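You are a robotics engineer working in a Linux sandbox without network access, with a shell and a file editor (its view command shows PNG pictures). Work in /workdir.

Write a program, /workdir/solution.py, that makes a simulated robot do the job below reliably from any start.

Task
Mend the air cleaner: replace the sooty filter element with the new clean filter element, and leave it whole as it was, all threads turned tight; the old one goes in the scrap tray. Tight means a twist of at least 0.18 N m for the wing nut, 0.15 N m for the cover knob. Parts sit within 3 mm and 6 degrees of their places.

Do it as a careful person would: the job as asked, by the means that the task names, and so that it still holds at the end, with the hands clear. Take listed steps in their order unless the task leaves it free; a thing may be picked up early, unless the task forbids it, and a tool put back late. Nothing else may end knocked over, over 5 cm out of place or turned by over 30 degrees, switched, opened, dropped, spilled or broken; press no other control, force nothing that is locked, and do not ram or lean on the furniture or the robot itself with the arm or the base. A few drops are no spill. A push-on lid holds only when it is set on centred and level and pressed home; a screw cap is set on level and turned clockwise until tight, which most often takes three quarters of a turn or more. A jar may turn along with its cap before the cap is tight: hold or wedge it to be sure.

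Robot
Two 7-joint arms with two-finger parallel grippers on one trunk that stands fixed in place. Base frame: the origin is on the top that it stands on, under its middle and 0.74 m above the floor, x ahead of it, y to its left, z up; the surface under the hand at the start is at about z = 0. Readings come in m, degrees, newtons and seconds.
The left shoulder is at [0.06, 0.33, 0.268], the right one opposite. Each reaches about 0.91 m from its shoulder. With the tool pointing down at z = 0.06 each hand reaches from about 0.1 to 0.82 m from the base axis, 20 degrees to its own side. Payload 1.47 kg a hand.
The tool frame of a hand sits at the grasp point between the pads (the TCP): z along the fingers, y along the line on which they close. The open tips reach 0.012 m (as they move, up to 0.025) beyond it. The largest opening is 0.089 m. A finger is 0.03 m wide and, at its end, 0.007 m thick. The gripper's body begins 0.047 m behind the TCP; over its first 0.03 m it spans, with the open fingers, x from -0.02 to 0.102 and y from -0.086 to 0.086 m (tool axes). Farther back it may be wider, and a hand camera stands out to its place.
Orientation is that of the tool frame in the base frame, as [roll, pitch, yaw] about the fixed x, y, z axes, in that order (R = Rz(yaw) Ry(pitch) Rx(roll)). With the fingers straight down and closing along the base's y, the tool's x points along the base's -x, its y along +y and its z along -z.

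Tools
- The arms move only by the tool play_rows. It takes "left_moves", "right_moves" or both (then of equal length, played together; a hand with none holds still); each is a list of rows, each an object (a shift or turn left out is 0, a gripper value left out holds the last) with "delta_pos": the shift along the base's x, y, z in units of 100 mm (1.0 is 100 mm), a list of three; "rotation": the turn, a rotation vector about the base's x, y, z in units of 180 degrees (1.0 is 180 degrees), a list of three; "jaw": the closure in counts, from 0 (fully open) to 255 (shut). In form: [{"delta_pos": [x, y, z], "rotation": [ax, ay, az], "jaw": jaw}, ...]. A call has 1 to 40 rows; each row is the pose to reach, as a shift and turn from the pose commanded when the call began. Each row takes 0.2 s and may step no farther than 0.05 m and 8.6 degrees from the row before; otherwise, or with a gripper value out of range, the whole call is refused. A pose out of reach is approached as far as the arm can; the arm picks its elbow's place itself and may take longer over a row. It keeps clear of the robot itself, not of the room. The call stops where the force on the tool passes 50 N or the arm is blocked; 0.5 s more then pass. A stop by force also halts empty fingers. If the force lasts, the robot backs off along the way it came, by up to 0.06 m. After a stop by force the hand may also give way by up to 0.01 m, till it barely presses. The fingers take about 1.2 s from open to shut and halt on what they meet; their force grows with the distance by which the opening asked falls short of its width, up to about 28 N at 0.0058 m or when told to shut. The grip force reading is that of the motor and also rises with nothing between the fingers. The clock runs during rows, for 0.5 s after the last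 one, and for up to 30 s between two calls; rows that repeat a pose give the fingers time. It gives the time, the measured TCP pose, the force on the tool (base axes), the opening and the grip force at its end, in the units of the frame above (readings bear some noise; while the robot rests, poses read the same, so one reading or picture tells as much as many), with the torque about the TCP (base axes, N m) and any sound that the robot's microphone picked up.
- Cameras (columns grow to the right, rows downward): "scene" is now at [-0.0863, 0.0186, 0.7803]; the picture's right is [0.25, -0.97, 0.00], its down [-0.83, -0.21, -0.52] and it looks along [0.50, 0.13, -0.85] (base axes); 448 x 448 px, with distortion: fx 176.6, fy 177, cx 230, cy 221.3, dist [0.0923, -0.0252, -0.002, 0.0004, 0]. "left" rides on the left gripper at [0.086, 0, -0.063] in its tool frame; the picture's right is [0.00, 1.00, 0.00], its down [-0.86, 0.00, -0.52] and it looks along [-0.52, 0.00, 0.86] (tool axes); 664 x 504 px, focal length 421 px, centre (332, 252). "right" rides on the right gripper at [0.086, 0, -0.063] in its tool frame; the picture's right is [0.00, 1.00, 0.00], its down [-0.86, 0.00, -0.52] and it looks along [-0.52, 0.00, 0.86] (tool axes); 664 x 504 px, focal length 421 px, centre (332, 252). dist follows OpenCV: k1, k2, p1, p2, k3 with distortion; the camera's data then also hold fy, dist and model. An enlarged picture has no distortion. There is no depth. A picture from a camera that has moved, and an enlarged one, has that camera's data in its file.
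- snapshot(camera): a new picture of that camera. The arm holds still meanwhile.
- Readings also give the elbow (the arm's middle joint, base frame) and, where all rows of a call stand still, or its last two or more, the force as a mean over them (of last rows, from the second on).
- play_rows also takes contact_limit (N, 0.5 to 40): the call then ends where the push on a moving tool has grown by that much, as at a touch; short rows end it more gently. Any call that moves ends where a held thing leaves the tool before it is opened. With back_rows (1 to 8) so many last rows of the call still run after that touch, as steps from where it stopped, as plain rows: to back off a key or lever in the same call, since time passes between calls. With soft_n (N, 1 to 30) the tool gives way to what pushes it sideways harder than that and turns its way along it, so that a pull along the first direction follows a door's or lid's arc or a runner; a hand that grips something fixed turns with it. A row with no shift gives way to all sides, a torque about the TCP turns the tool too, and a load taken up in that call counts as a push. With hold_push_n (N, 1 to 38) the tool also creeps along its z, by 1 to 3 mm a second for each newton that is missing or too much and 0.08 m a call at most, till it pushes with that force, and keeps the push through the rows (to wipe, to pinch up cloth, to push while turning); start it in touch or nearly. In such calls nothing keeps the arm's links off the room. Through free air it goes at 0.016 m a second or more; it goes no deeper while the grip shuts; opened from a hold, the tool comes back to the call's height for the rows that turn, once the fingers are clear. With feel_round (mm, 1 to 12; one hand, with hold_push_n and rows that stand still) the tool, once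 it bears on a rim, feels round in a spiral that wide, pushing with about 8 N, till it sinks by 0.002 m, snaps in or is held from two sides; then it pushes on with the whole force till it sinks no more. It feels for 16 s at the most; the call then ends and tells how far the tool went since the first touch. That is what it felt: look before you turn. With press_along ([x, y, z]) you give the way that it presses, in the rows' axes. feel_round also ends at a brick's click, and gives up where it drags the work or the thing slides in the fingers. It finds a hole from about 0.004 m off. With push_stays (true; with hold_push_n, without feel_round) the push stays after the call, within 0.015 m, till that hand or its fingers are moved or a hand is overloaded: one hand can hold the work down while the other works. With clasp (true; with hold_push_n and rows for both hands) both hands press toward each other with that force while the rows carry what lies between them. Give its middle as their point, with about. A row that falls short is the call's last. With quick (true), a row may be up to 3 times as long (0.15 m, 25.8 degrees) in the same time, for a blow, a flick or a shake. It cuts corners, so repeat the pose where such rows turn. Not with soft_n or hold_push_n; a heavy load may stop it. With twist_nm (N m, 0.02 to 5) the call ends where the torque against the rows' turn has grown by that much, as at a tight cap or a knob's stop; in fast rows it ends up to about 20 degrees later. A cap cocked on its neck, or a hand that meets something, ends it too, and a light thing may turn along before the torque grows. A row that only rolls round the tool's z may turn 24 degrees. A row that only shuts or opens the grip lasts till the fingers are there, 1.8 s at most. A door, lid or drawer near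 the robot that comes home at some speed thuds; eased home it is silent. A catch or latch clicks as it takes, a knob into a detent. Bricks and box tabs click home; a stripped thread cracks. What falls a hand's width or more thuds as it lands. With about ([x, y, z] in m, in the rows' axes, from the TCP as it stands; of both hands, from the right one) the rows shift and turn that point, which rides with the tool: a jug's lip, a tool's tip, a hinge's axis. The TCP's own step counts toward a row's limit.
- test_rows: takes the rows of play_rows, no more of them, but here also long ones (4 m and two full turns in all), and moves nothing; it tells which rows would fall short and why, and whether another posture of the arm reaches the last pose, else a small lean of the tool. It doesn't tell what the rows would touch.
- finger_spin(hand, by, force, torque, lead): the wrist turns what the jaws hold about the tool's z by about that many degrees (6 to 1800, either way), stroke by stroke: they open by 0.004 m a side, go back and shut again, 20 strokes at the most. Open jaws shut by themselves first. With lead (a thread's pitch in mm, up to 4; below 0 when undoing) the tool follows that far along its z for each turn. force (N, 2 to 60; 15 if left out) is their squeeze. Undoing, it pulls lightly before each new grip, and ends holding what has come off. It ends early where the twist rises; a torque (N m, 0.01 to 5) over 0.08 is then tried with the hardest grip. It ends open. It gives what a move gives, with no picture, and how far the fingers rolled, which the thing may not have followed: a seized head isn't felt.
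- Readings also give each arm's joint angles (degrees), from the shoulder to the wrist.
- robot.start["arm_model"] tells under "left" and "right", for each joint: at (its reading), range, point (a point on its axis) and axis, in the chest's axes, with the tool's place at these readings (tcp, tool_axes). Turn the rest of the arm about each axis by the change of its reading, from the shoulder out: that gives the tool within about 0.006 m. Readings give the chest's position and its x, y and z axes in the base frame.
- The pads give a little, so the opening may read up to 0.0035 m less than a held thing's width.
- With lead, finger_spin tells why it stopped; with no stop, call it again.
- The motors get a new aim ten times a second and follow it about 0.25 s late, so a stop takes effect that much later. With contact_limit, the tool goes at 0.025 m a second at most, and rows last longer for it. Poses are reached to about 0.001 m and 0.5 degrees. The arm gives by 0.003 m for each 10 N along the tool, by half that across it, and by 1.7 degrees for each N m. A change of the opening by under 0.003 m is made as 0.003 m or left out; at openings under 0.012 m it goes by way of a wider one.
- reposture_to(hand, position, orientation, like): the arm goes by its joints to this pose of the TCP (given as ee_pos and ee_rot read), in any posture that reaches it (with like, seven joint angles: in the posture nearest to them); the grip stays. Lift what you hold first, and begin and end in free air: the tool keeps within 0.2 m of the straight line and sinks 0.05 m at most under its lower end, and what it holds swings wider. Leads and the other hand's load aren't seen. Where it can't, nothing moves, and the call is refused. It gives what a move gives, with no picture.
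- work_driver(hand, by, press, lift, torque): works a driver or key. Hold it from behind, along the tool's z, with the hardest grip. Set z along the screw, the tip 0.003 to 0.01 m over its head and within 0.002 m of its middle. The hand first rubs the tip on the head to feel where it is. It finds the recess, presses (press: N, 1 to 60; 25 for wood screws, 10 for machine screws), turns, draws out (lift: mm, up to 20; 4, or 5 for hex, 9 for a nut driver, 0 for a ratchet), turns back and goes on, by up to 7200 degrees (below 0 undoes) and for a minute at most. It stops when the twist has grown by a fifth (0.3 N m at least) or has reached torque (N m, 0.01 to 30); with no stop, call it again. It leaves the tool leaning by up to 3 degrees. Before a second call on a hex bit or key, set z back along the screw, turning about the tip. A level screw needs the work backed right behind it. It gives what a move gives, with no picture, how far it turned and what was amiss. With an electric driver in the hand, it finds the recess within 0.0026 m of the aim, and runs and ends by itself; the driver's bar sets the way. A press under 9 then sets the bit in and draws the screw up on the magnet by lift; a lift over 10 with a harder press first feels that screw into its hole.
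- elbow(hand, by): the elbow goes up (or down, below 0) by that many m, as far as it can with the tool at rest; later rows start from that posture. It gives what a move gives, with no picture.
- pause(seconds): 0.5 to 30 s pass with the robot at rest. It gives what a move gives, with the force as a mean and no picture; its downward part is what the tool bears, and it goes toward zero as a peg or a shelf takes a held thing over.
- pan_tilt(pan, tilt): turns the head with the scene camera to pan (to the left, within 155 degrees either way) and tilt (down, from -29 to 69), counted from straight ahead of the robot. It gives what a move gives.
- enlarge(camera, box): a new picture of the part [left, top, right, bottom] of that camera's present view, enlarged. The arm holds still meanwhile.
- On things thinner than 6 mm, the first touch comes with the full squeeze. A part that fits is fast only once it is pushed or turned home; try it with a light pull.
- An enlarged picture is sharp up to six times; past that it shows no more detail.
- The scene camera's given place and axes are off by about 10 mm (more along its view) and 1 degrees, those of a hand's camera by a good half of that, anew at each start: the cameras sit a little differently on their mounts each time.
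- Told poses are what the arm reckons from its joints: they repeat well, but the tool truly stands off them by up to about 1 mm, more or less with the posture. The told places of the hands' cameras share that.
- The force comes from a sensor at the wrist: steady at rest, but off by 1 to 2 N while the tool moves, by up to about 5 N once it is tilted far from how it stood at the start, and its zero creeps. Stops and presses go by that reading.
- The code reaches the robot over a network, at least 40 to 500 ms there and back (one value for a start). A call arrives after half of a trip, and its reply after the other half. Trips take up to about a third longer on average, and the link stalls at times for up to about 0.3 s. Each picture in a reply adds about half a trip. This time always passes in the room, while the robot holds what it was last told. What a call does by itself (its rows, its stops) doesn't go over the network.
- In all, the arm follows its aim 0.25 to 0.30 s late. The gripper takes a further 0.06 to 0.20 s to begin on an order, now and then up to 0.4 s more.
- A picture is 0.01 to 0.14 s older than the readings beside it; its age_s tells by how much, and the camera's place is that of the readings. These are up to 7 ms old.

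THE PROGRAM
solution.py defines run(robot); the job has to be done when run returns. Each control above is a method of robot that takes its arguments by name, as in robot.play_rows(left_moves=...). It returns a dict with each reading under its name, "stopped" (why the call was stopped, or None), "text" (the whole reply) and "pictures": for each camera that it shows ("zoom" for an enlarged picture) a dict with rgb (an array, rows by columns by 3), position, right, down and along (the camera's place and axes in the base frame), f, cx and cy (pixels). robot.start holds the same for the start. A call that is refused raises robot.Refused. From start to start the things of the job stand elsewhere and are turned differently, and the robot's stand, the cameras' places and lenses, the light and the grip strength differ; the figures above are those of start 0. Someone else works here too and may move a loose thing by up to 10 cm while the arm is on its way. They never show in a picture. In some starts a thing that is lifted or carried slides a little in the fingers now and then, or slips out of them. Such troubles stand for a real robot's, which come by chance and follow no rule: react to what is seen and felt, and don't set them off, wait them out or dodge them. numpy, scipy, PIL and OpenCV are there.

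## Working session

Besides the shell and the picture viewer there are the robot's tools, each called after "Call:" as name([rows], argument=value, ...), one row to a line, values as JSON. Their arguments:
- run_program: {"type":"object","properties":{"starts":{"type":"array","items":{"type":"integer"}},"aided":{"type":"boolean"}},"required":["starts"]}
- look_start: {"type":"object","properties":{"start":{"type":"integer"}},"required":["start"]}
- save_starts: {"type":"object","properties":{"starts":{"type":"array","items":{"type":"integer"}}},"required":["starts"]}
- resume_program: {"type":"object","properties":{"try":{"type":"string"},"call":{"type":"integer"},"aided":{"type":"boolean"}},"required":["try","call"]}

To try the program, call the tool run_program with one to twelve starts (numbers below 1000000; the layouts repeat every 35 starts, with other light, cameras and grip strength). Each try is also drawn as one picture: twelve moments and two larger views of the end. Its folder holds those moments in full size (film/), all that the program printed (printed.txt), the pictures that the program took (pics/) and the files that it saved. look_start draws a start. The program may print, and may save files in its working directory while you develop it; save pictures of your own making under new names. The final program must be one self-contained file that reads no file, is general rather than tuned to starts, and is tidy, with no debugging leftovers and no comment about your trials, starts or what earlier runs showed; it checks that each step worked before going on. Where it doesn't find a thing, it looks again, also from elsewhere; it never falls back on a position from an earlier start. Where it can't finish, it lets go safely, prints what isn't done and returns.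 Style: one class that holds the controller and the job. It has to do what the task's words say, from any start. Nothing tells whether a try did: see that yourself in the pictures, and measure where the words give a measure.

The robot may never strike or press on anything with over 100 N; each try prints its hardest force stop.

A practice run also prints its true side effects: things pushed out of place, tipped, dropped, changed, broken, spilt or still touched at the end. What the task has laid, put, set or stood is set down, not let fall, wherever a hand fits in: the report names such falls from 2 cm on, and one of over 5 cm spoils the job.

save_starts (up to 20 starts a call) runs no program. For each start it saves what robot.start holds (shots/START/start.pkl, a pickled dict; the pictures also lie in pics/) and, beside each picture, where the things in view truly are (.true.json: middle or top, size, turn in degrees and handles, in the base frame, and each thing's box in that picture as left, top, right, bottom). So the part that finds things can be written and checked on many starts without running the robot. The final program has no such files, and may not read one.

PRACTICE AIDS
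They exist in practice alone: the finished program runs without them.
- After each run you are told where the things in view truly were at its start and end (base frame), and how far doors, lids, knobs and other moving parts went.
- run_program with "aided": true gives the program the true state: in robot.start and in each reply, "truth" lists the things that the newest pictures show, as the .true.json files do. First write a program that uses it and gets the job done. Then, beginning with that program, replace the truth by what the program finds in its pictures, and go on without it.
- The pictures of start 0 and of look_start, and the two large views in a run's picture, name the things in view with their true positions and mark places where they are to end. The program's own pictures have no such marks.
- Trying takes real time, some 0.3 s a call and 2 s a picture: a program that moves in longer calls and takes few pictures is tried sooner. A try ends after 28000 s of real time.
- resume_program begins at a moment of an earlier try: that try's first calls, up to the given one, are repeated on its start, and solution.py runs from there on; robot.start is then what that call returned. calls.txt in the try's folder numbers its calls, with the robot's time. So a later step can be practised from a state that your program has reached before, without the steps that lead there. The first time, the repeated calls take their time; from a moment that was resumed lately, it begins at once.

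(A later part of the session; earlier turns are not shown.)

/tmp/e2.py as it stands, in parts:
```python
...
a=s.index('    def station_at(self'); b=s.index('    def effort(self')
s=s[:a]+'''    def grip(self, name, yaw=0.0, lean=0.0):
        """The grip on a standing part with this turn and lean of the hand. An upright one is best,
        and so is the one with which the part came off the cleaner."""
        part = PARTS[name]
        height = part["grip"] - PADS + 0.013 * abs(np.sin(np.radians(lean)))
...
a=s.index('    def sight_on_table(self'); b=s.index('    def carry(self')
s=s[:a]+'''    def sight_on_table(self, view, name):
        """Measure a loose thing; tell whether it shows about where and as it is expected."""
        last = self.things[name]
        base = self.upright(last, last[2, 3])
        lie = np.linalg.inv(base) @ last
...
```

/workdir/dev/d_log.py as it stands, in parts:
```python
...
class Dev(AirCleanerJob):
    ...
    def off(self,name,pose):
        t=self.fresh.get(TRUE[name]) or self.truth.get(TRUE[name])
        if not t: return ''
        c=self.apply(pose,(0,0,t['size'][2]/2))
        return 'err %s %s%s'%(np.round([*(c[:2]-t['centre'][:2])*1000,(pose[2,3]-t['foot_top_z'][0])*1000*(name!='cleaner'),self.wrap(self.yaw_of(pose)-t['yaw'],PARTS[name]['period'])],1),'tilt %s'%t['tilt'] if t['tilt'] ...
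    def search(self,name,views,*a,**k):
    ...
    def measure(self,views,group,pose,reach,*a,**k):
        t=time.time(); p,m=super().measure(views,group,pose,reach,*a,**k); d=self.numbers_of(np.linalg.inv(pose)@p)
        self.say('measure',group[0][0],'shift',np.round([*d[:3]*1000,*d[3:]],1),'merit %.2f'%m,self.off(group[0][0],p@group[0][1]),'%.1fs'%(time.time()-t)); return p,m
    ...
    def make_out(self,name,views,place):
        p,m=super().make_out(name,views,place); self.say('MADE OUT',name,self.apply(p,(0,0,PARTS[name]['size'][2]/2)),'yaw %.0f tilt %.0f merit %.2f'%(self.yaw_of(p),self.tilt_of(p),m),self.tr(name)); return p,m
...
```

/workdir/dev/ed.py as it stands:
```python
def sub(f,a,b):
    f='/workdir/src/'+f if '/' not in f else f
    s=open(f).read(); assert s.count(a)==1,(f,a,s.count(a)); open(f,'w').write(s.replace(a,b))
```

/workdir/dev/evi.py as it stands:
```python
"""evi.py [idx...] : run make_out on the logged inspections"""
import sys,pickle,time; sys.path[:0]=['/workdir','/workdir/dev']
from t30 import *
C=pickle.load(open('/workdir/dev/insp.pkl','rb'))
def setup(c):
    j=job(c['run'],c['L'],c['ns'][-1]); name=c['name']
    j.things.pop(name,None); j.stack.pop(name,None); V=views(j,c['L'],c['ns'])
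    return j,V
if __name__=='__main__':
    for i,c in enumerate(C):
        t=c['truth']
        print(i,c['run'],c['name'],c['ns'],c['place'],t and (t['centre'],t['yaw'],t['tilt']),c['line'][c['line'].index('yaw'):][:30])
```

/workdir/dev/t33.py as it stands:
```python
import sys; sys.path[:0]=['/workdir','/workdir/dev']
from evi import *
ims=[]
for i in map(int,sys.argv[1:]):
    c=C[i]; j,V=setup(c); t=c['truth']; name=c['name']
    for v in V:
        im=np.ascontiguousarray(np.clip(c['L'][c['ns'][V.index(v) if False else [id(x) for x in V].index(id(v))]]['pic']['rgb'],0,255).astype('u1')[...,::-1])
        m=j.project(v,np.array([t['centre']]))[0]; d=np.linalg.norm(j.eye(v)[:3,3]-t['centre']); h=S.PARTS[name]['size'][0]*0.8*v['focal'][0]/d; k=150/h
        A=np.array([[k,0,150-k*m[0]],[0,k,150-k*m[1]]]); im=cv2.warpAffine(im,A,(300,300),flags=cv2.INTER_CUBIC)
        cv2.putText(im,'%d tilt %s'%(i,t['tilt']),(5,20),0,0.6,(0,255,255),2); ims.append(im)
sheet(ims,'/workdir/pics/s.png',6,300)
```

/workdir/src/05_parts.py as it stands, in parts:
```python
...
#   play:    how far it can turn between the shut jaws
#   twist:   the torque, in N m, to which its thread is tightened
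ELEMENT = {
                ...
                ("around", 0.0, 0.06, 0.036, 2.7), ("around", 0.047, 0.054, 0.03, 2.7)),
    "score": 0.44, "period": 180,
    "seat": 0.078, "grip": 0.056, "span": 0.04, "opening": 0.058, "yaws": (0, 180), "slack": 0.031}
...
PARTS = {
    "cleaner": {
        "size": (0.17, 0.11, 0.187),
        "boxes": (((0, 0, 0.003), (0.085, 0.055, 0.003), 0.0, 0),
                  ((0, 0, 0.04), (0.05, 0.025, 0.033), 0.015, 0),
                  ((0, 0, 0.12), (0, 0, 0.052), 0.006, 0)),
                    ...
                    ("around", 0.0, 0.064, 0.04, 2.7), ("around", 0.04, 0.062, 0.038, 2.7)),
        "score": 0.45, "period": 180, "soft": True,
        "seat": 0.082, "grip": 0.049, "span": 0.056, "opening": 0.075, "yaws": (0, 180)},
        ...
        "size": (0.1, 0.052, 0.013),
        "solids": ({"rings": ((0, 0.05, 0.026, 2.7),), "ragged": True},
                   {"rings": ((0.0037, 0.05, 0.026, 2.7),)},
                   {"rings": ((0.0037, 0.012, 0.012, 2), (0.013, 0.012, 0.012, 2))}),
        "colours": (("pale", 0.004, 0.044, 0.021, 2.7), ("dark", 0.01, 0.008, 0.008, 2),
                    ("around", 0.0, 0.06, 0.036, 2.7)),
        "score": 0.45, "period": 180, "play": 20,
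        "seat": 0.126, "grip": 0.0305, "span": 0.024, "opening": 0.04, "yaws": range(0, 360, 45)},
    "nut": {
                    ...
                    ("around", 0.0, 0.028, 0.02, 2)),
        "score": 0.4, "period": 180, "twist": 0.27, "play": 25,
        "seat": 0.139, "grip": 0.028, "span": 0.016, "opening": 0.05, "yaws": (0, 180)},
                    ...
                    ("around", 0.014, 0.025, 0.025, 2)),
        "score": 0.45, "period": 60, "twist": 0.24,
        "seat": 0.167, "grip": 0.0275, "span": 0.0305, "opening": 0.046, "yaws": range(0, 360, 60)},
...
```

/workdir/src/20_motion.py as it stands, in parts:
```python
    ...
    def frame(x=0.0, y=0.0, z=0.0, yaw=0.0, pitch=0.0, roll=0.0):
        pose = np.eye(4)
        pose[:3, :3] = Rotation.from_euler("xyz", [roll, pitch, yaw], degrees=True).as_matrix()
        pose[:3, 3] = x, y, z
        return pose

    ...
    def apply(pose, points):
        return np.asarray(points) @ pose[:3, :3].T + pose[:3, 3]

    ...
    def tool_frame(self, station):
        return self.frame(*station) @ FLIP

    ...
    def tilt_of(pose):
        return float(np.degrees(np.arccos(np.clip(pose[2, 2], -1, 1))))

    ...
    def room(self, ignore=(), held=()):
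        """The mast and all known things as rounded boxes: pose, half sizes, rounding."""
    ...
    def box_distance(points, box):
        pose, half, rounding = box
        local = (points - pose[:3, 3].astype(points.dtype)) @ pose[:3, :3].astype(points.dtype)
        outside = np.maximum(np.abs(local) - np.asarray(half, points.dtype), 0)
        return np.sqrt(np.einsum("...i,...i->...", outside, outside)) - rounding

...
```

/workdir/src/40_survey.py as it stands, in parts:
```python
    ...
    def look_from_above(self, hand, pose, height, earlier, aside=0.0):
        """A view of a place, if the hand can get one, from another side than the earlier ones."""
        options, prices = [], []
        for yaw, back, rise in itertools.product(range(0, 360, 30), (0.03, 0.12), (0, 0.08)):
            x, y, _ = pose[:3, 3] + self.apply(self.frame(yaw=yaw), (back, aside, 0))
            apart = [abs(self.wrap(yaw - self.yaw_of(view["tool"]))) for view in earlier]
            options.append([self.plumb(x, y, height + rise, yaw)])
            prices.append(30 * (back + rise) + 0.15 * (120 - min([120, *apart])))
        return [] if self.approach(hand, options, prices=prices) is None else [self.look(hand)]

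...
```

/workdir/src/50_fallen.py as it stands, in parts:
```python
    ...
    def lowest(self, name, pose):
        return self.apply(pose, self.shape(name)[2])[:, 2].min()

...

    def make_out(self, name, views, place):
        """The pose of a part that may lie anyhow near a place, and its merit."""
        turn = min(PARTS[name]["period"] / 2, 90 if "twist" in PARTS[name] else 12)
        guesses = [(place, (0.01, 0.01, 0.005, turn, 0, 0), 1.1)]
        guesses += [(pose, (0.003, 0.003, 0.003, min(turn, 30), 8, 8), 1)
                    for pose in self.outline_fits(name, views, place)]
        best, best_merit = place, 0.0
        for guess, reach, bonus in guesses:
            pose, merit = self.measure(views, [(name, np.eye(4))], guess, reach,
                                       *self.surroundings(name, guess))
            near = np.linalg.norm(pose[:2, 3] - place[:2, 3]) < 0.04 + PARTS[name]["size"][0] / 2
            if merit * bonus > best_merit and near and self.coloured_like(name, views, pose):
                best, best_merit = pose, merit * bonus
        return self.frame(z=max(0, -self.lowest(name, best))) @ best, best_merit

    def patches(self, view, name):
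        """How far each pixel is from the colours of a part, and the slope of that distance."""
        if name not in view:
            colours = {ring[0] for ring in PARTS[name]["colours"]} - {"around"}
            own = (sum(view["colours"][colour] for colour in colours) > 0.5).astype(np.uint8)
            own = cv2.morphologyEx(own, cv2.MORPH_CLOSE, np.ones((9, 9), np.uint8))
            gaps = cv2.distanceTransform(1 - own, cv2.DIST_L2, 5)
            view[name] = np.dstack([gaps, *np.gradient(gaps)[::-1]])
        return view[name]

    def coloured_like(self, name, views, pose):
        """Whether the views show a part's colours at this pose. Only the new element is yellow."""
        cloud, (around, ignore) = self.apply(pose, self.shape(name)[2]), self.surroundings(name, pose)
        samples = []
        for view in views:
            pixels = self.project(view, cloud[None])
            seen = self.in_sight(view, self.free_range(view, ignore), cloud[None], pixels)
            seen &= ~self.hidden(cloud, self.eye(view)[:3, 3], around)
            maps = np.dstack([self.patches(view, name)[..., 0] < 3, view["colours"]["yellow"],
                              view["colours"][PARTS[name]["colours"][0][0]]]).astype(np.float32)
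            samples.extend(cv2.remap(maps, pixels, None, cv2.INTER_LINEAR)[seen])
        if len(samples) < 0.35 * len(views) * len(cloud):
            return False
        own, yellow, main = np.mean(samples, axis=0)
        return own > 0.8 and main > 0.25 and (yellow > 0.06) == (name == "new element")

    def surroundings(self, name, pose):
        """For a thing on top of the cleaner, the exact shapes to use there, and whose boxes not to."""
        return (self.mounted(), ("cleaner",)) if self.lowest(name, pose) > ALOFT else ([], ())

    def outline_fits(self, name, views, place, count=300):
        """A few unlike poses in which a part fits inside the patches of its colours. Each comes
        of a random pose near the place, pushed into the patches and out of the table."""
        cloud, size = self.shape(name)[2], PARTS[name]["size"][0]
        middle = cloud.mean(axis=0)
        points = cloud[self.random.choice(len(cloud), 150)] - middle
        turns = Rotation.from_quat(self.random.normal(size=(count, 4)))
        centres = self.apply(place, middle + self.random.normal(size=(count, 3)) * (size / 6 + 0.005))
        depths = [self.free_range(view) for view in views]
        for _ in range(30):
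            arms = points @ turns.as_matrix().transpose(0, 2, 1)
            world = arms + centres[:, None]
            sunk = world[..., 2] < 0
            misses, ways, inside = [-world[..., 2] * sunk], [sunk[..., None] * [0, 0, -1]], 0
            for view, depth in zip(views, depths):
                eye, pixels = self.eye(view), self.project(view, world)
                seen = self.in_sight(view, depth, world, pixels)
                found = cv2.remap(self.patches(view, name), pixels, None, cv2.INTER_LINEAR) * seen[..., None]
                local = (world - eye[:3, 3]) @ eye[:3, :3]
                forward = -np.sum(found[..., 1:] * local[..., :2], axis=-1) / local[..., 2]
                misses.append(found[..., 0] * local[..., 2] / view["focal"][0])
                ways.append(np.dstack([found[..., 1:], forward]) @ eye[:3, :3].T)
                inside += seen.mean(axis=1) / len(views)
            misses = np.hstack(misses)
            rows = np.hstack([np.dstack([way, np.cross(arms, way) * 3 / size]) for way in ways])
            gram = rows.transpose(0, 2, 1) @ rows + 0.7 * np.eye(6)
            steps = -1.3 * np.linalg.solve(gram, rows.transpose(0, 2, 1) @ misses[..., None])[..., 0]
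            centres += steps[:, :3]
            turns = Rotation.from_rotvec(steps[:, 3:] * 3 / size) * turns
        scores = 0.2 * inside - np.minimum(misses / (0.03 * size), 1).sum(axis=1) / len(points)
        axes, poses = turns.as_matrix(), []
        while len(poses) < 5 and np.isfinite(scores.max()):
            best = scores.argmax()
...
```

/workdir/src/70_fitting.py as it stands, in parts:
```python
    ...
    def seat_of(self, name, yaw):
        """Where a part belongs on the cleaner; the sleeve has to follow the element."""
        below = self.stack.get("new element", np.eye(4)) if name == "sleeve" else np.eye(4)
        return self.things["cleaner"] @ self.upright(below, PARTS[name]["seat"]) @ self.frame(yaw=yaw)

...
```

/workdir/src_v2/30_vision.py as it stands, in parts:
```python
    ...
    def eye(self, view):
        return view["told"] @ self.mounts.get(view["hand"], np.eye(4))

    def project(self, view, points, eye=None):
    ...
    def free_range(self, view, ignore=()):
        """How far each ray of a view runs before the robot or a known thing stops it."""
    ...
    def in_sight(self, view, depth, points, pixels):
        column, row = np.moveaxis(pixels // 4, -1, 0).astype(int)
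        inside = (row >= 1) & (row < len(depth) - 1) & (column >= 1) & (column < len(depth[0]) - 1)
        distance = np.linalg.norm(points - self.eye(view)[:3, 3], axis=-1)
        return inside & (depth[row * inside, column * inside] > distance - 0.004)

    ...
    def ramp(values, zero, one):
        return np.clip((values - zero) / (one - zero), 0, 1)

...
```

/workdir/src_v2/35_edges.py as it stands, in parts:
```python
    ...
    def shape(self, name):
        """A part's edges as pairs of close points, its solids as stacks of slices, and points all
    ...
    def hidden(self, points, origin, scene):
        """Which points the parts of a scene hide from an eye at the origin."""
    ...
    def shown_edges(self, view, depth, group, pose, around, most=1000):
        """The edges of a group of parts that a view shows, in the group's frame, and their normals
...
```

View /workdir/pics/s.png

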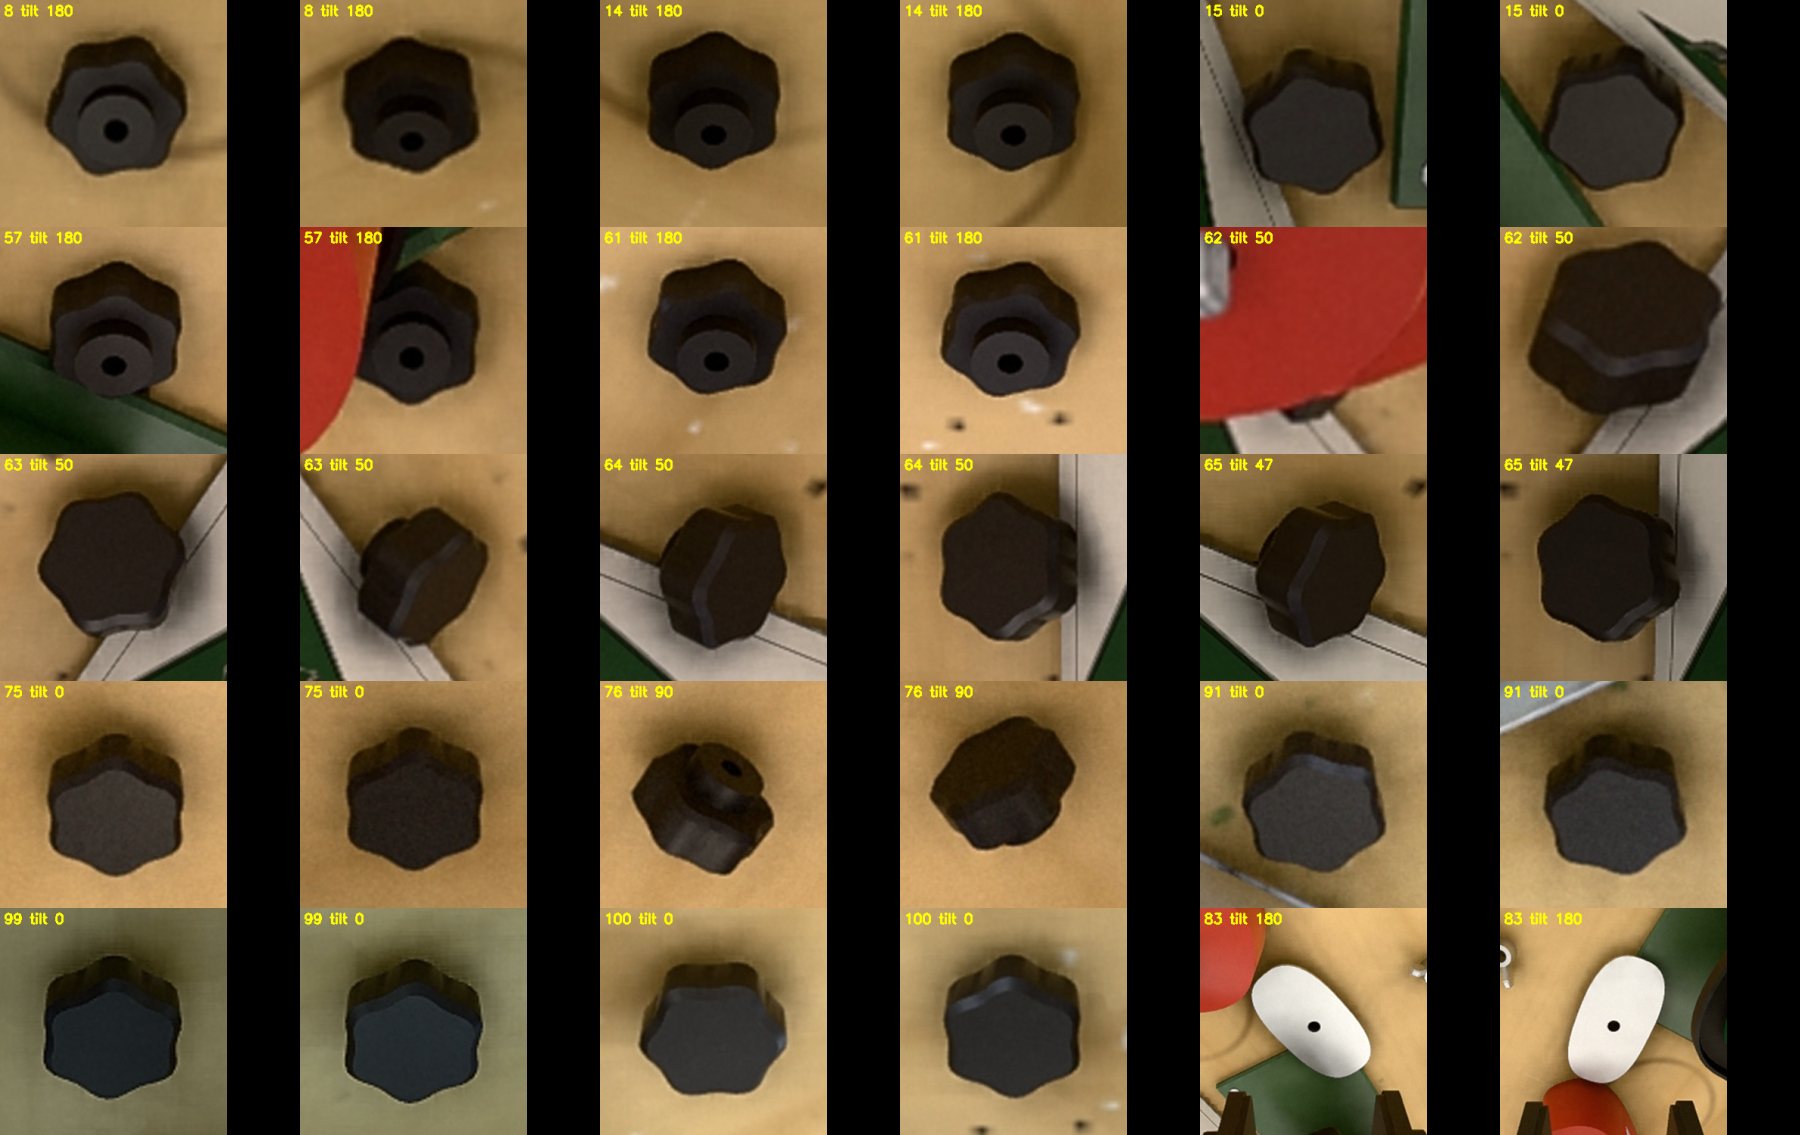

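```bash
cd /workdir; cat > dev/t34.py <<'EOF'
import sys; sys.path[:0]=['/workdir','/workdir/dev']
from evi import *
quiet=sys.argv[1]=='q'
for i in (map(int,sys.argv[1+quiet:])):
    c=C[i]; j,V=setup(c); t=c['truth']; name=c['name']; place=j.frame(*c['place'])
    if t and t['centre'][2]>0.08: place=j.seat_of(name,0)
    m=j.measure
    def ml(*a):
        t0=time.time(); p,q=m(*a)
        if not quiet: print('   tilt %3.0f low %.4f'%(j.tilt_of(a[2]),j.lowest(name,a[2])),'->',j.apply(p,(0,0,S.PARTS[name]['size'][2]/2)).round(3),'tilt %3.0f low %.4f merit %.2f col %s %.1fs'%(j.tilt_of(p),j.lowest(name,p),q,j.coloured_like(name,V,p),time.time()-t0))
        return p,q
    j.measure=ml
    t0=time.time(); pose,merit=j.make_out(name,V,place); ce=j.apply(pose,(0,0,S.PARTS[name]['size'][2]/2))
    there=t and np.linalg.norm(np.array(t['centre'][:2])-place[:2,3])<0.06
    right=there and np.linalg.norm(ce-t['centre'])<0.008 and abs(j.tilt_of(pose)-t['tilt'])<12
    verdict=('ok' if right else 'WRONG') if merit>=S.SURE else 'MISSED' if there else 'ok-none'
    print(i,verdict,name,ce.round(3),'tilt %.0f merit %.2f'%(j.tilt_of(pose),merit),'TRUE',t and (t['centre'],t['tilt']),'%.0fs'%(time.time()-t0),flush=True)
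EOF
OMP_NUM_THREADS=1 python3 dev/t34.py 8 57 64 65 75 76 & OMP_NUM_THREADS=1 python3 dev/t34.py 83 82 1 22 24 39 43 > /tmp/o2; wait; cat /tmp/o2
```

```text
   tilt   0 low 0.0000 -> [ 0.169 -0.176  0.003] tilt   0 low -0.0073 merit 0.73 col True 0.7s
   tilt 180 low -0.0002 -> [ 0.169 -0.176  0.008] tilt 179 low -0.0020 merit 0.70 col True 0.6s
   tilt  45 low -0.0025 -> [ 0.167 -0.182  0.009] tilt  40 low -0.0036 merit 0.27 col True 0.6s
   tilt  60 low -0.0048 -> [ 0.17  -0.177  0.007] tilt  63 low -0.0078 merit 0.38 col True 0.6s
   tilt 131 low -0.0071 -> [ 0.166 -0.175  0.01 ] tilt 135 low -0.0068 merit 0.38 col True 0.5s
   tilt  50 low -0.0036 -> [ 0.168 -0.18   0.007] tilt  47 low -0.0064 merit 0.28 col True 0.5s
8 WRONG knob [ 0.169 -0.176  0.01 ] tilt 0 merit 0.80 TRUE ([0.169, -0.177, 0.009], 180) 5s
   tilt   0 low 0.0000 -> [0.399 0.077 0.005] tilt   0 low -0.0047 merit 0.60 col True 0.6s
   tilt  43 low -0.0001 -> [0.401 0.069 0.012] tilt  36 low -0.0006 merit 0.25 col False 0.6s
   tilt  82 low -0.0011 -> [0.404 0.07  0.014] tilt  83 low -0.0023 merit 0.20 col False 0.6s
   tilt 109 low -0.0008 -> [0.402 0.072 0.015] tilt 112 low -0.0027 merit 0.21 col True 0.6s
   tilt 166 low 0.0000 -> [0.399 0.077 0.011] tilt 177 low 0.0003 merit 0.53 col True 0.5s
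   tilt  51 low -0.0002 -> [0.4   0.07  0.014] tilt  49 low 0.0004 merit 0.31 col True 0.5s
57 WRONG knob [0.399 0.077 0.01 ] tilt 0 merit 0.66 TRUE ([0.398, 0.079, 0.009], 180) 5s
   tilt   0 low 0.0000 -> [0.343 0.029 0.003] tilt   0 low -0.0072 merit 0.28 col False 0.8s
   tilt 102 low -0.0024 -> [0.343 0.028 0.015] tilt 103 low -0.0020 merit 0.13 col True 0.7s
   tilt  76 low -0.0015 -> [0.343 0.029 0.017] tilt  74 low 0.0014 merit 0.24 col True 0.5s
   tilt 137 low -0.0028 -> [0.344 0.03  0.016] tilt 138 low -0.0013 merit 0.24 col True 0.6s
   tilt  77 low -0.0007 -> [0.339 0.03  0.015] tilt  71 low -0.0005 merit 0.30 col True 0.6s
   tilt 104 low -0.0035 -> [0.339 0.033 0.014] tilt 106 low -0.0030 merit 0.29 col True 0.4s
64 MISSED knob [0.339 0.03  0.016] tilt 71 merit 0.30 TRUE ([0.341, 0.031, 0.012], 50) 6s
   tilt   0 low 0.0000 -> [0.346 0.031 0.007] tilt   0 low -0.0033 merit 0.30 col False 0.7s
   tilt 121 low -0.0050 -> [0.347 0.029 0.016] tilt 119 low -0.0012 merit 0.20 col True 0.7s
   tilt 114 low -0.0029 -> [0.343 0.029 0.014] tilt 115 low -0.0031 merit 0.23 col True 0.6s
   tilt  58 low -0.0021 -> [0.341 0.029 0.013] tilt  54 low -0.0011 merit 0.23 col True 0.6s
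   tilt  67 low -0.0022 -> [0.341 0.027 0.011] tilt  70 low -0.0047 merit 0.28 col True 0.6s
   tilt  91 low 0.0002 -> [0.348 0.032 0.014] tilt  94 low -0.0027 merit 0.25 col False 0.6s
65 MISSED knob [0.341 0.027 0.016] tilt 70 merit 0.28 TRUE ([0.341, 0.031, 0.012], 47) 6s
   tilt   0 low 0.0000 -> [ 0.226 -0.028  0.01 ] tilt   0 low -0.0002 merit 0.89 col False 0.8s
   tilt 170 low -0.0007 -> [ 0.226 -0.028  0.015] tilt 179 low 0.0048 merit 0.60 col True 0.7s
   tilt 128 low -0.0051 -> [ 0.23  -0.03   0.016] tilt 128 low -0.0013 merit 0.33 col True 0.7s
   tilt  60 low -0.0034 -> [ 0.227 -0.027  0.013] tilt  59 low -0.0014 merit 0.27 col True 0.7s
   tilt 141 low -0.0026 -> [ 0.227 -0.028  0.012] tilt 151 low -0.0037 merit 0.28 col True 0.8s
   tilt  53 low -0.0017 -> [ 0.225 -0.028  0.016] tilt  51 low 0.0016 merit 0.35 col True 0.7s
75 WRONG knob [ 0.226 -0.028  0.015] tilt 179 merit 0.60 TRUE ([0.227, -0.029, 0.009], 0) 7s
   tilt   0 low 0.0000 -> [0.179 0.017 0.01 ] tilt   0 low 0.0000 merit 0.35 col False 0.8s
   tilt  90 low -0.0000 -> [0.18  0.021 0.016] tilt  89 low -0.0004 merit 0.48 col False 0.6s
   tilt  83 low -0.0004 -> [0.181 0.019 0.015] tilt  83 low -0.0011 merit 0.29 col False 0.7s
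   tilt  60 low -0.0013 -> [0.178 0.019 0.014] tilt  52 low 0.0003 merit 0.26 col False 0.6s
   tilt  91 low -0.0010 -> [0.18  0.016 0.016] tilt  91 low -0.0004 merit 0.65 col False 0.7s
   tilt  86 low -0.0005 -> [0.18  0.016 0.016] tilt  91 low -0.0005 merit 0.64 col False 0.7s
76 MISSED knob [0.18  0.018 0.01 ] tilt 0 merit 0.00 TRUE ([0.18, 0.014, 0.016], 90) 7s
   tilt   0 low 0.0000 -> [0.394 0.228 0.016] tilt   0 low 0.0100 merit 0.56 col True 0.8s
   tilt  53 low -0.0019 -> [0.401 0.239 0.026] tilt  49 low 0.0007 merit 0.25 col True 0.7s
   tilt 117 low 0.0006 -> [0.405 0.243 0.021] tilt 125 low 0.0001 merit 0.08 col True 0.7s
   tilt 120 low -0.0000 -> [0.392 0.225 0.03 ] tilt 122 low 0.0055 merit 0.20 col True 0.7s
   tilt  12 low -0.0001 -> [0.393 0.235 0.018] tilt  11 low 0.0022 merit 0.46 col True 0.6s
   tilt 156 low -0.0004 -> [0.396 0.229 0.007] tilt 166 low -0.0024 merit 0.76 col True 0.5s
83 WRONG plate [0.396 0.229 0.009] tilt 166 merit 0.76 TRUE ([0.394, 0.228, 0.007], 180) 6s
   tilt   0 low 0.0000 -> [0.394 0.228 0.016] tilt   0 low 0.0097 merit 0.58 col False 0.6s
   tilt  61 low -0.0031 -> [0.408 0.225 0.035] tilt  59 low -0.0045 merit 0.20 col True 0.7s
   tilt 106 low -0.0023 -> [0.408 0.228 0.022] tilt 108 low -0.0018 merit 0.21 col True 0.6s
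   tilt  95 low -0.0009 -> [0.407 0.206 0.05 ] tilt 106 low 0.0028 merit 0.42 col True 0.6s
   tilt 120 low -0.0019 -> [0.398 0.231 0.033] tilt 120 low -0.0009 merit 0.11 col True 0.5s
   tilt 133 low -0.0032 -> [0.393 0.246 0.033] tilt 130 low -0.0034 merit 0.08 col True 0.5s
82 WRONG plate [0.407 0.206 0.05 ] tilt 106 merit 0.42 TRUE ([0.394, 0.228, 0.007], 180) 6s
   tilt   0 low 0.0000 -> [ 0.117 -0.159  0.011] tilt   0 low 0.0040 merit 0.35 col True 0.5s
   tilt  78 low -0.0013 -> [ 0.124 -0.156  0.035] tilt  74 low -0.0036 merit 0.11 col True 0.5s
   tilt  82 low -0.0001 -> [ 0.12  -0.162  0.027] tilt  83 low 0.0001 merit 0.12 col True 0.5s
   tilt  53 low -0.0000 -> [ 0.128 -0.159  0.039] tilt  48 low 0.0056 merit 0.29 col True 0.5s
   tilt 120 low 0.0012 -> [ 0.113 -0.156  0.031] tilt 121 low 0.0012 merit 0.78 col True 0.5s
   tilt  95 low -0.0004 -> [ 0.108 -0.161  0.038] tilt  98 low -0.0015 merit 0.55 col True 0.3s
1 WRONG plate [ 0.113 -0.156  0.031] tilt 121 merit 0.78 TRUE ([0.116, -0.157, 0.01], 163) 5s
   tilt   0 low 0.0000 -> [0.266 0.15  0.024] tilt   0 low -0.0003 merit 0.85 col False 0.9s
   tilt   1 low -0.0003 -> [0.266 0.15  0.024] tilt   0 low -0.0004 merit 0.85 col False 0.8s
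   tilt 174 low -0.0032 -> [0.26  0.151 0.019] tilt 176 low -0.0083 merit 0.41 col False 0.8s
   tilt 156 low -0.0061 -> [0.272 0.154 0.022] tilt 156 low -0.0081 merit 0.28 col True 0.8s
   tilt  82 low -0.0127 -> [0.259 0.146 0.042] tilt  72 low -0.0124 merit 0.21 col True 1.1s
   tilt 117 low -0.0126 -> [0.263 0.148 0.032] tilt 125 low -0.0139 merit 0.30 col True 1.1s
22 MISSED old element [0.263 0.148 0.046] tilt 125 merit 0.30 TRUE ([0.266, 0.15, 0.024], 0) 8s
   tilt   0 low 0.0000 -> [0.266 0.147 0.023] tilt   0 low -0.0005 merit 0.82 col False 0.9s
   tilt   1 low -0.0003 -> [0.266 0.147 0.023] tilt   0 low -0.0007 merit 0.82 col False 0.7s
   tilt 175 low -0.0031 -> [0.27  0.144 0.021] tilt 173 low -0.0081 merit 0.38 col True 0.8s
   tilt 155 low -0.0053 -> [0.261 0.142 0.024] tilt 158 low -0.0057 merit 0.27 col True 0.8s
   tilt 112 low -0.0126 -> [0.269 0.15  0.03 ] tilt 121 low -0.0169 merit 0.26 col False 1.0s
   tilt  86 low -0.0116 -> [0.269 0.145 0.03 ] tilt  96 low -0.0160 merit 0.21 col True 1.1s
24 MISSED old element [0.27  0.144 0.029] tilt 173 merit 0.38 TRUE ([0.266, 0.147, 0.024], 0) 7s
   tilt   0 low 0.0000 -> [ 0.027 -0.546  0.016] tilt   0 low -0.0079 merit 0.25 col True 0.8s
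   tilt 100 low -0.0019 -> [ 0.025 -0.545  0.022] tilt  99 low -0.0011 merit 0.71 col True 1.0s
   tilt 101 low -0.0018 -> [ 0.02  -0.546  0.021] tilt 100 low -0.0024 merit 0.25 col True 0.9s
   tilt 132 low -0.0023 -> [ 0.027 -0.551  0.029] tilt 136 low -0.0018 merit 0.27 col True 1.0s
   tilt   2 low -0.0014 -> [ 0.026 -0.545  0.02 ] tilt   3 low -0.0058 merit 0.26 col True 0.8s
   tilt  56 low -0.0080 -> [ 0.021 -0.547  0.024] tilt  56 low -0.0114 merit 0.39 col True 0.8s
39 ok old element [ 0.025 -0.545  0.023] tilt 99 merit 0.71 TRUE ([0.025, -0.545, 0.023], 99) 7s
   tilt   0 low 0.0000 -> [ 0.001 -0.482  0.017] tilt   0 low -0.0066 merit 0.30 col True 0.7s
   tilt  99 low -0.0014 -> [-0.006 -0.484  0.023] tilt  98 low -0.0001 merit 0.74 col True 0.7s
   tilt  95 low -0.0060 -> [-0.009 -0.485  0.017] tilt  91 low -0.0108 merit 0.34 col True 0.5s
   tilt  12 low -0.0081 -> [-0.003 -0.484  0.021] tilt  15 low -0.0131 merit 0.30 col True 0.6s
   tilt  54 low -0.0106 -> [-0.009 -0.491  0.026] tilt  58 low -0.0097 merit 0.33 col True 0.6s
   tilt 163 low -0.0068 -> [-0.007 -0.488  0.02 ] tilt 167 low -0.0090 merit 0.32 col True 0.6s
43 ok old element [-0.006 -0.484  0.023] tilt 98 merit 0.74 TRUE ([-0.006, -0.485, 0.023], 99) 5s
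```

```bash
cd /workdir; python3 dev/t33.py 1 2 82 22 24 30 31 32 9 >/dev/null; cat > dev/t35.py <<'EOF'
import sys; sys.path[:0]=['/workdir','/workdir/dev']
from evi import *
for i,c in enumerate(C):
    t=c['truth']; name=c['name']
    if not t or t['tilt']>3 or t['centre'][2]<0: continue
    j,V=setup(c); pose=j.frame(*t['centre'][:2],t['foot_top_z'][0],t['yaw'])
    cloud,(around,ignore)=j.apply(pose,j.shape(name)[2]),j.surroundings(name,pose); samples=[]
    for view in V:
        pixels=j.project(view,cloud[None]); seen=j.in_sight(view,j.free_range(view,ignore),cloud[None],pixels)
        seen&=~j.hidden(cloud,j.eye(view)[:3,3],around)
        maps=np.dstack([j.patches(view,name)[...,0]<3,view['colours']['yellow'],view['colours'][S.PARTS[name]['colours'][0][0]]]).astype(np.float32)
        samples.extend(cv2.remap(maps,pixels,None,cv2.INTER_LINEAR)[seen])
    if len(samples): print(name,i,'seen %.2f'%(len(samples)/2/len(cloud)),np.mean(samples,axis=0).round(2))
EOF
python3 dev/t35.py | sort
```

```text
cover 101 seen 0.79 [0.97 0.   0.91]
cover 13 seen 1.00 [1.   0.   0.94]
cover 3 seen 0.76 [0.98 0.   0.91]
cover 35 seen 0.94 [0.98 0.   0.92]
cover 53 seen 0.76 [0.97 0.   0.9 ]
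cover 58 seen 0.80 [0.98 0.   0.89]
cover 74 seen 1.00 [1.   0.   0.92]
cover 87 seen 0.99 [0.99 0.   0.92]
cover 88 seen 0.99 [1.   0.   0.91]
cover 89 seen 1.00 [1.   0.   0.93]
knob 100 seen 1.00 [1.   0.02 0.97]
knob 15 seen 1.00 [1.   0.01 0.99]
knob 16 seen 1.00 [1.   0.01 0.99]
knob 75 seen 1.00 [1.   0.07 0.97]
knob 90 seen 0.48 [1.   0.05 0.89]
knob 91 seen 1.00 [1.   0.04 0.97]
knob 99 seen 1.00 [1.   0.04 0.98]
new element 27 seen 1.00 [0.99 0.28 0.94]
new element 47 seen 1.00 [1.   0.34 0.97]
new element 70 seen 1.00 [1.   0.33 0.97]
new element 85 seen 1.00 [0.99 0.21 0.96]
new element 96 seen 1.00 [1.   0.24 0.97]
new element 97 seen 1.00 [1.   0.22 0.97]
nut 103 seen 1.00 [0.87 0.   0.71]
nut 33 seen 1.00 [0.87 0.   0.65]
nut 34 seen 1.00 [0.91 0.   0.75]
nut 46 seen 1.00 [1.   0.   0.99]
nut 5 seen 1.00 [1. 0. 1.]
nut 56 seen 1.00 [0.9  0.01 0.69]
nut 71 seen 1.00 [0.95 0.01 0.76]
nut 84 seen 1.00 [0.81 0.   0.57]
nut 98 seen 1.00 [0.92 0.   0.71]
old element 22 seen 1.00 [1.   0.06 0.96]
old element 23 seen 0.99 [1.   0.   0.97]
old element 24 seen 1.00 [1.   0.07 0.96]
old element 26 seen 1.00 [1.   0.03 0.95]
old element 48 seen 1.00 [0.99 0.   0.94]
old element 95 seen 1.00 [1.   0.   0.97]
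plate 102 seen 1.00 [1.  0.  0.5]
plate 11 seen 1.00 [1.   0.   0.39]
plate 18 seen 0.92 [1.   0.   0.49]
plate 19 seen 0.92 [0.99 0.   0.49]
plate 36 seen 0.92 [1.   0.   0.53]
plate 54 seen 1.00 [1.   0.   0.39]
plate 6 seen 1.00 [1.   0.01 0.41]
plate 60 seen 1.00 [1.   0.   0.46]
plate 86 seen 1.00 [1.   0.   0.41]
plate 92 seen 1.00 [1.   0.01 0.39]
plate 93 seen 1.00 [1.   0.01 0.38]
sleeve 0 seen 1.00 [1.   0.01 0.95]
sleeve 10 seen 1.00 [1.   0.01 0.96]
sleeve 20 seen 0.78 [1.   0.   0.99]
sleeve 29 seen 1.00 [1.   0.02 0.95]
sleeve 59 seen 0.78 [1.   0.   0.99]
sleeve 69 seen 0.80 [1.   0.   0.97]
sleeve 81 seen 1.00 [1.   0.03 0.92]
```

View /workdir/pics/s.png

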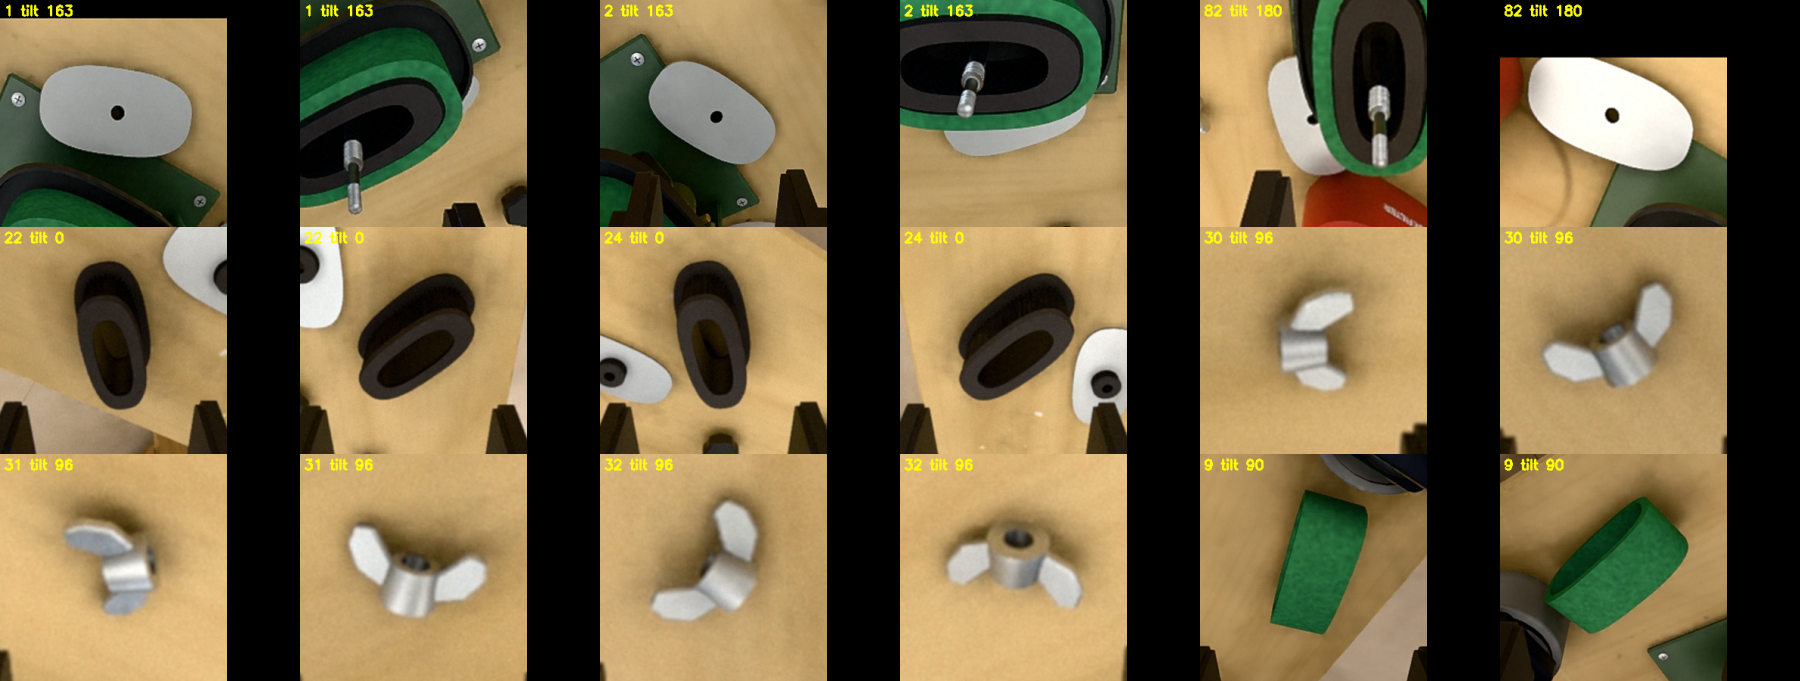

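```bash
cd /workdir; cp -r src src_v3; cat > /tmp/e.py <<'EOF'
import sys; sys.path.insert(0,'/workdir/dev')
from ed import sub
sub('05_parts.py','''#   twist:   the torque''','''#   lies:    the rolls, besides upright and upside down, in which it can come to rest
#   twist:   the torque''')
sub('05_parts.py','''"score": 0.44, "period": 180,''','''"score": 0.44, "period": 180, "lies": (99,),''')
sub('05_parts.py','''"period": 180, "soft": True,''','''"period": 180, "lies": (90,), "soft": True,''')
sub('05_parts.py','''"score": 0.45, "period": 180, "play": 20,
        "seat": 0.126''','''"score": 0.45, "period": 180, "lies": (160,), "play": 20,
        "seat": 0.126''')
sub('05_parts.py','''"period": 180, "twist": 0.27''','''"period": 180, "lies": (96,), "twist": 0.27''')
sub('05_parts.py','''"score": 0.45, "period": 180, "play": 20,
        "seat": 0.078''','''"score": 0.45, "period": 180, "lies": (90,), "play": 20,
        "seat": 0.078''')
sub('05_parts.py','''"period": 60, "twist": 0.24''','''"period": 60, "lies": (49, 90), "twist": 0.24''')
sub('05_parts.py','''        "solids": ({"rings": ((0, 0.05, 0.026, 2.7),), "ragged": True},
''','''        "solids": ({"rings": ((0, 0.05, 0.026, 2.7),), "ragged": True},
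                   {"rings": ((-0.0002, 0.004, 0.004, 2),)},
''')
s=open('/workdir/src/50_fallen.py').read()
a=s.index('    def make_out'); b=s.index('    def patches')
s=s[:a]+'''    def make_out(self, name, views, place):
        """The pose of a part that may lie anyhow near a place, and its merit. Of those that fit,
        the best is the one that explains the most edges and rests on something."""
        turn = min(PARTS[name]["period"] / 2, 90 if "twist" in PARTS[name] else 12)
        guesses = [(place, (0.01, 0.01, 0.005, turn, 0, 0), 1.3)]
        guesses += [(pose, (0.003, 0.003, 0.003, min(turn, 30), 8, 8), bonus)
                    for resting, bonus in ((True, 1.2), (False, 1))
                    for pose in self.outline_fits(name, views, place, resting)]
        best, best_merit, best_weight = place, 0.0, 0.0
        for guess, reach, bonus in guesses:
            around, ignore = self.surroundings(name, guess)
            group = [(name, np.eye(4))]
            pose, merit = self.measure(views, group, guess, reach, around, ignore)
            edges = sum(len(self.shown_edges(view, self.free_range(view, ignore), group, pose, around)[0])
                        for view in views)
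            weight = bonus * edges * merit ** 3 * self.ramp(self.lowest(name, pose), -0.009, -0.002)
            near = np.linalg.norm(pose[:2, 3] - place[:2, 3]) < 0.04 + PARTS[name]["size"][0] / 2
            if weight > best_weight and near and self.coloured_like(name, views, pose):
                best, best_merit, best_weight = pose, merit, weight
        return self.frame(z=max(0, -self.lowest(name, best))) @ best, best_merit

'''+s[b:]
open('/workdir/src/50_fallen.py','w').write(s)
sub('50_fallen.py','(yellow > 0.06)','(yellow > 0.13)')
sub('50_fallen.py','''    def outline_fits(self, name, views, place, count=300):
        """A few unlike poses in which a part fits inside the patches of its colours. Each comes
        of a random pose near the place, pushed into the patches and out of the table."""
''','''    def outline_fits(self, name, views, place, resting, count=240):
        """A few unlike poses in which a part fits inside the patches of its colours. Each comes
        of a random pose near the place, pushed into the patches and out of the table; a resting
        one can only slide."""
''')
sub('50_fallen.py','''        depths = [self.free_range(view) for view in views]
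        for _ in range(30):''','''        free, depths = np.ones(6), [self.free_range(view) for view in views]
        if resting:
            rolls = self.random.choice((0, 180, *2 * PARTS[name]["lies"]), count)
            turns = Rotation.from_euler("ZX", np.c_[self.random.uniform(0, 360, count), rolls], True)
            centres[:, 2] = place[2, 3] - (turns.as_matrix()[:, 2] @ (cloud - middle).T).min(axis=1)
            free = np.array([1, 1, 0, 0, 0, 1])
        for _ in range(30):''')
sub('50_fallen.py','''np.cross(arms, way) * 3 / size]) for way in ways])''','''np.cross(arms, way) * 3 / size]) for way in ways]) * free''')
sub('40_survey.py','''        options, prices = [], []
        for yaw, back, rise''','''        options, prices, room = [], [], self.room()
        for yaw, back, rise''')
sub('40_survey.py','''            prices.append(30 * (back + rise) + 0.15 * (120 - min([120, *apart])))
''','''            sight = np.linspace(self.apply(self.tool_frame(options[-1][0]), self.lenses[hand]), pose[:3, 3], 20)
            screened = np.min([self.box_distance(sight[:17], box) for box in room], axis=0) < 0.012
            prices.append(30 * (back + rise) + 0.15 * (120 - min([120, *apart])) + 3 * screened.sum())
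''')
sub('40_survey.py','''"""A view of a place, if the hand can get one, from another side than the earlier ones."""''','''"""A clear view of a place, if the hand can get one, from another side than the earlier ones."""''')
EOF
python3 /tmp/e.py; dev/build.sh >/dev/null
OMP_NUM_THREADS=1 python3 dev/t34.py q $(seq 0 2 103) >/tmp/o1 & OMP_NUM_THREADS=1 python3 dev/t34.py q $(seq 1 2 103) > /tmp/o2; wait; sort -n /tmp/o1 /tmp/o2 | awk '$2!="ok" || 1' | cut -c1-110
```

```text
Still running in the background as job /tmp/bash_jobs.1000/f7d663e3d785 (pid 9673).
```

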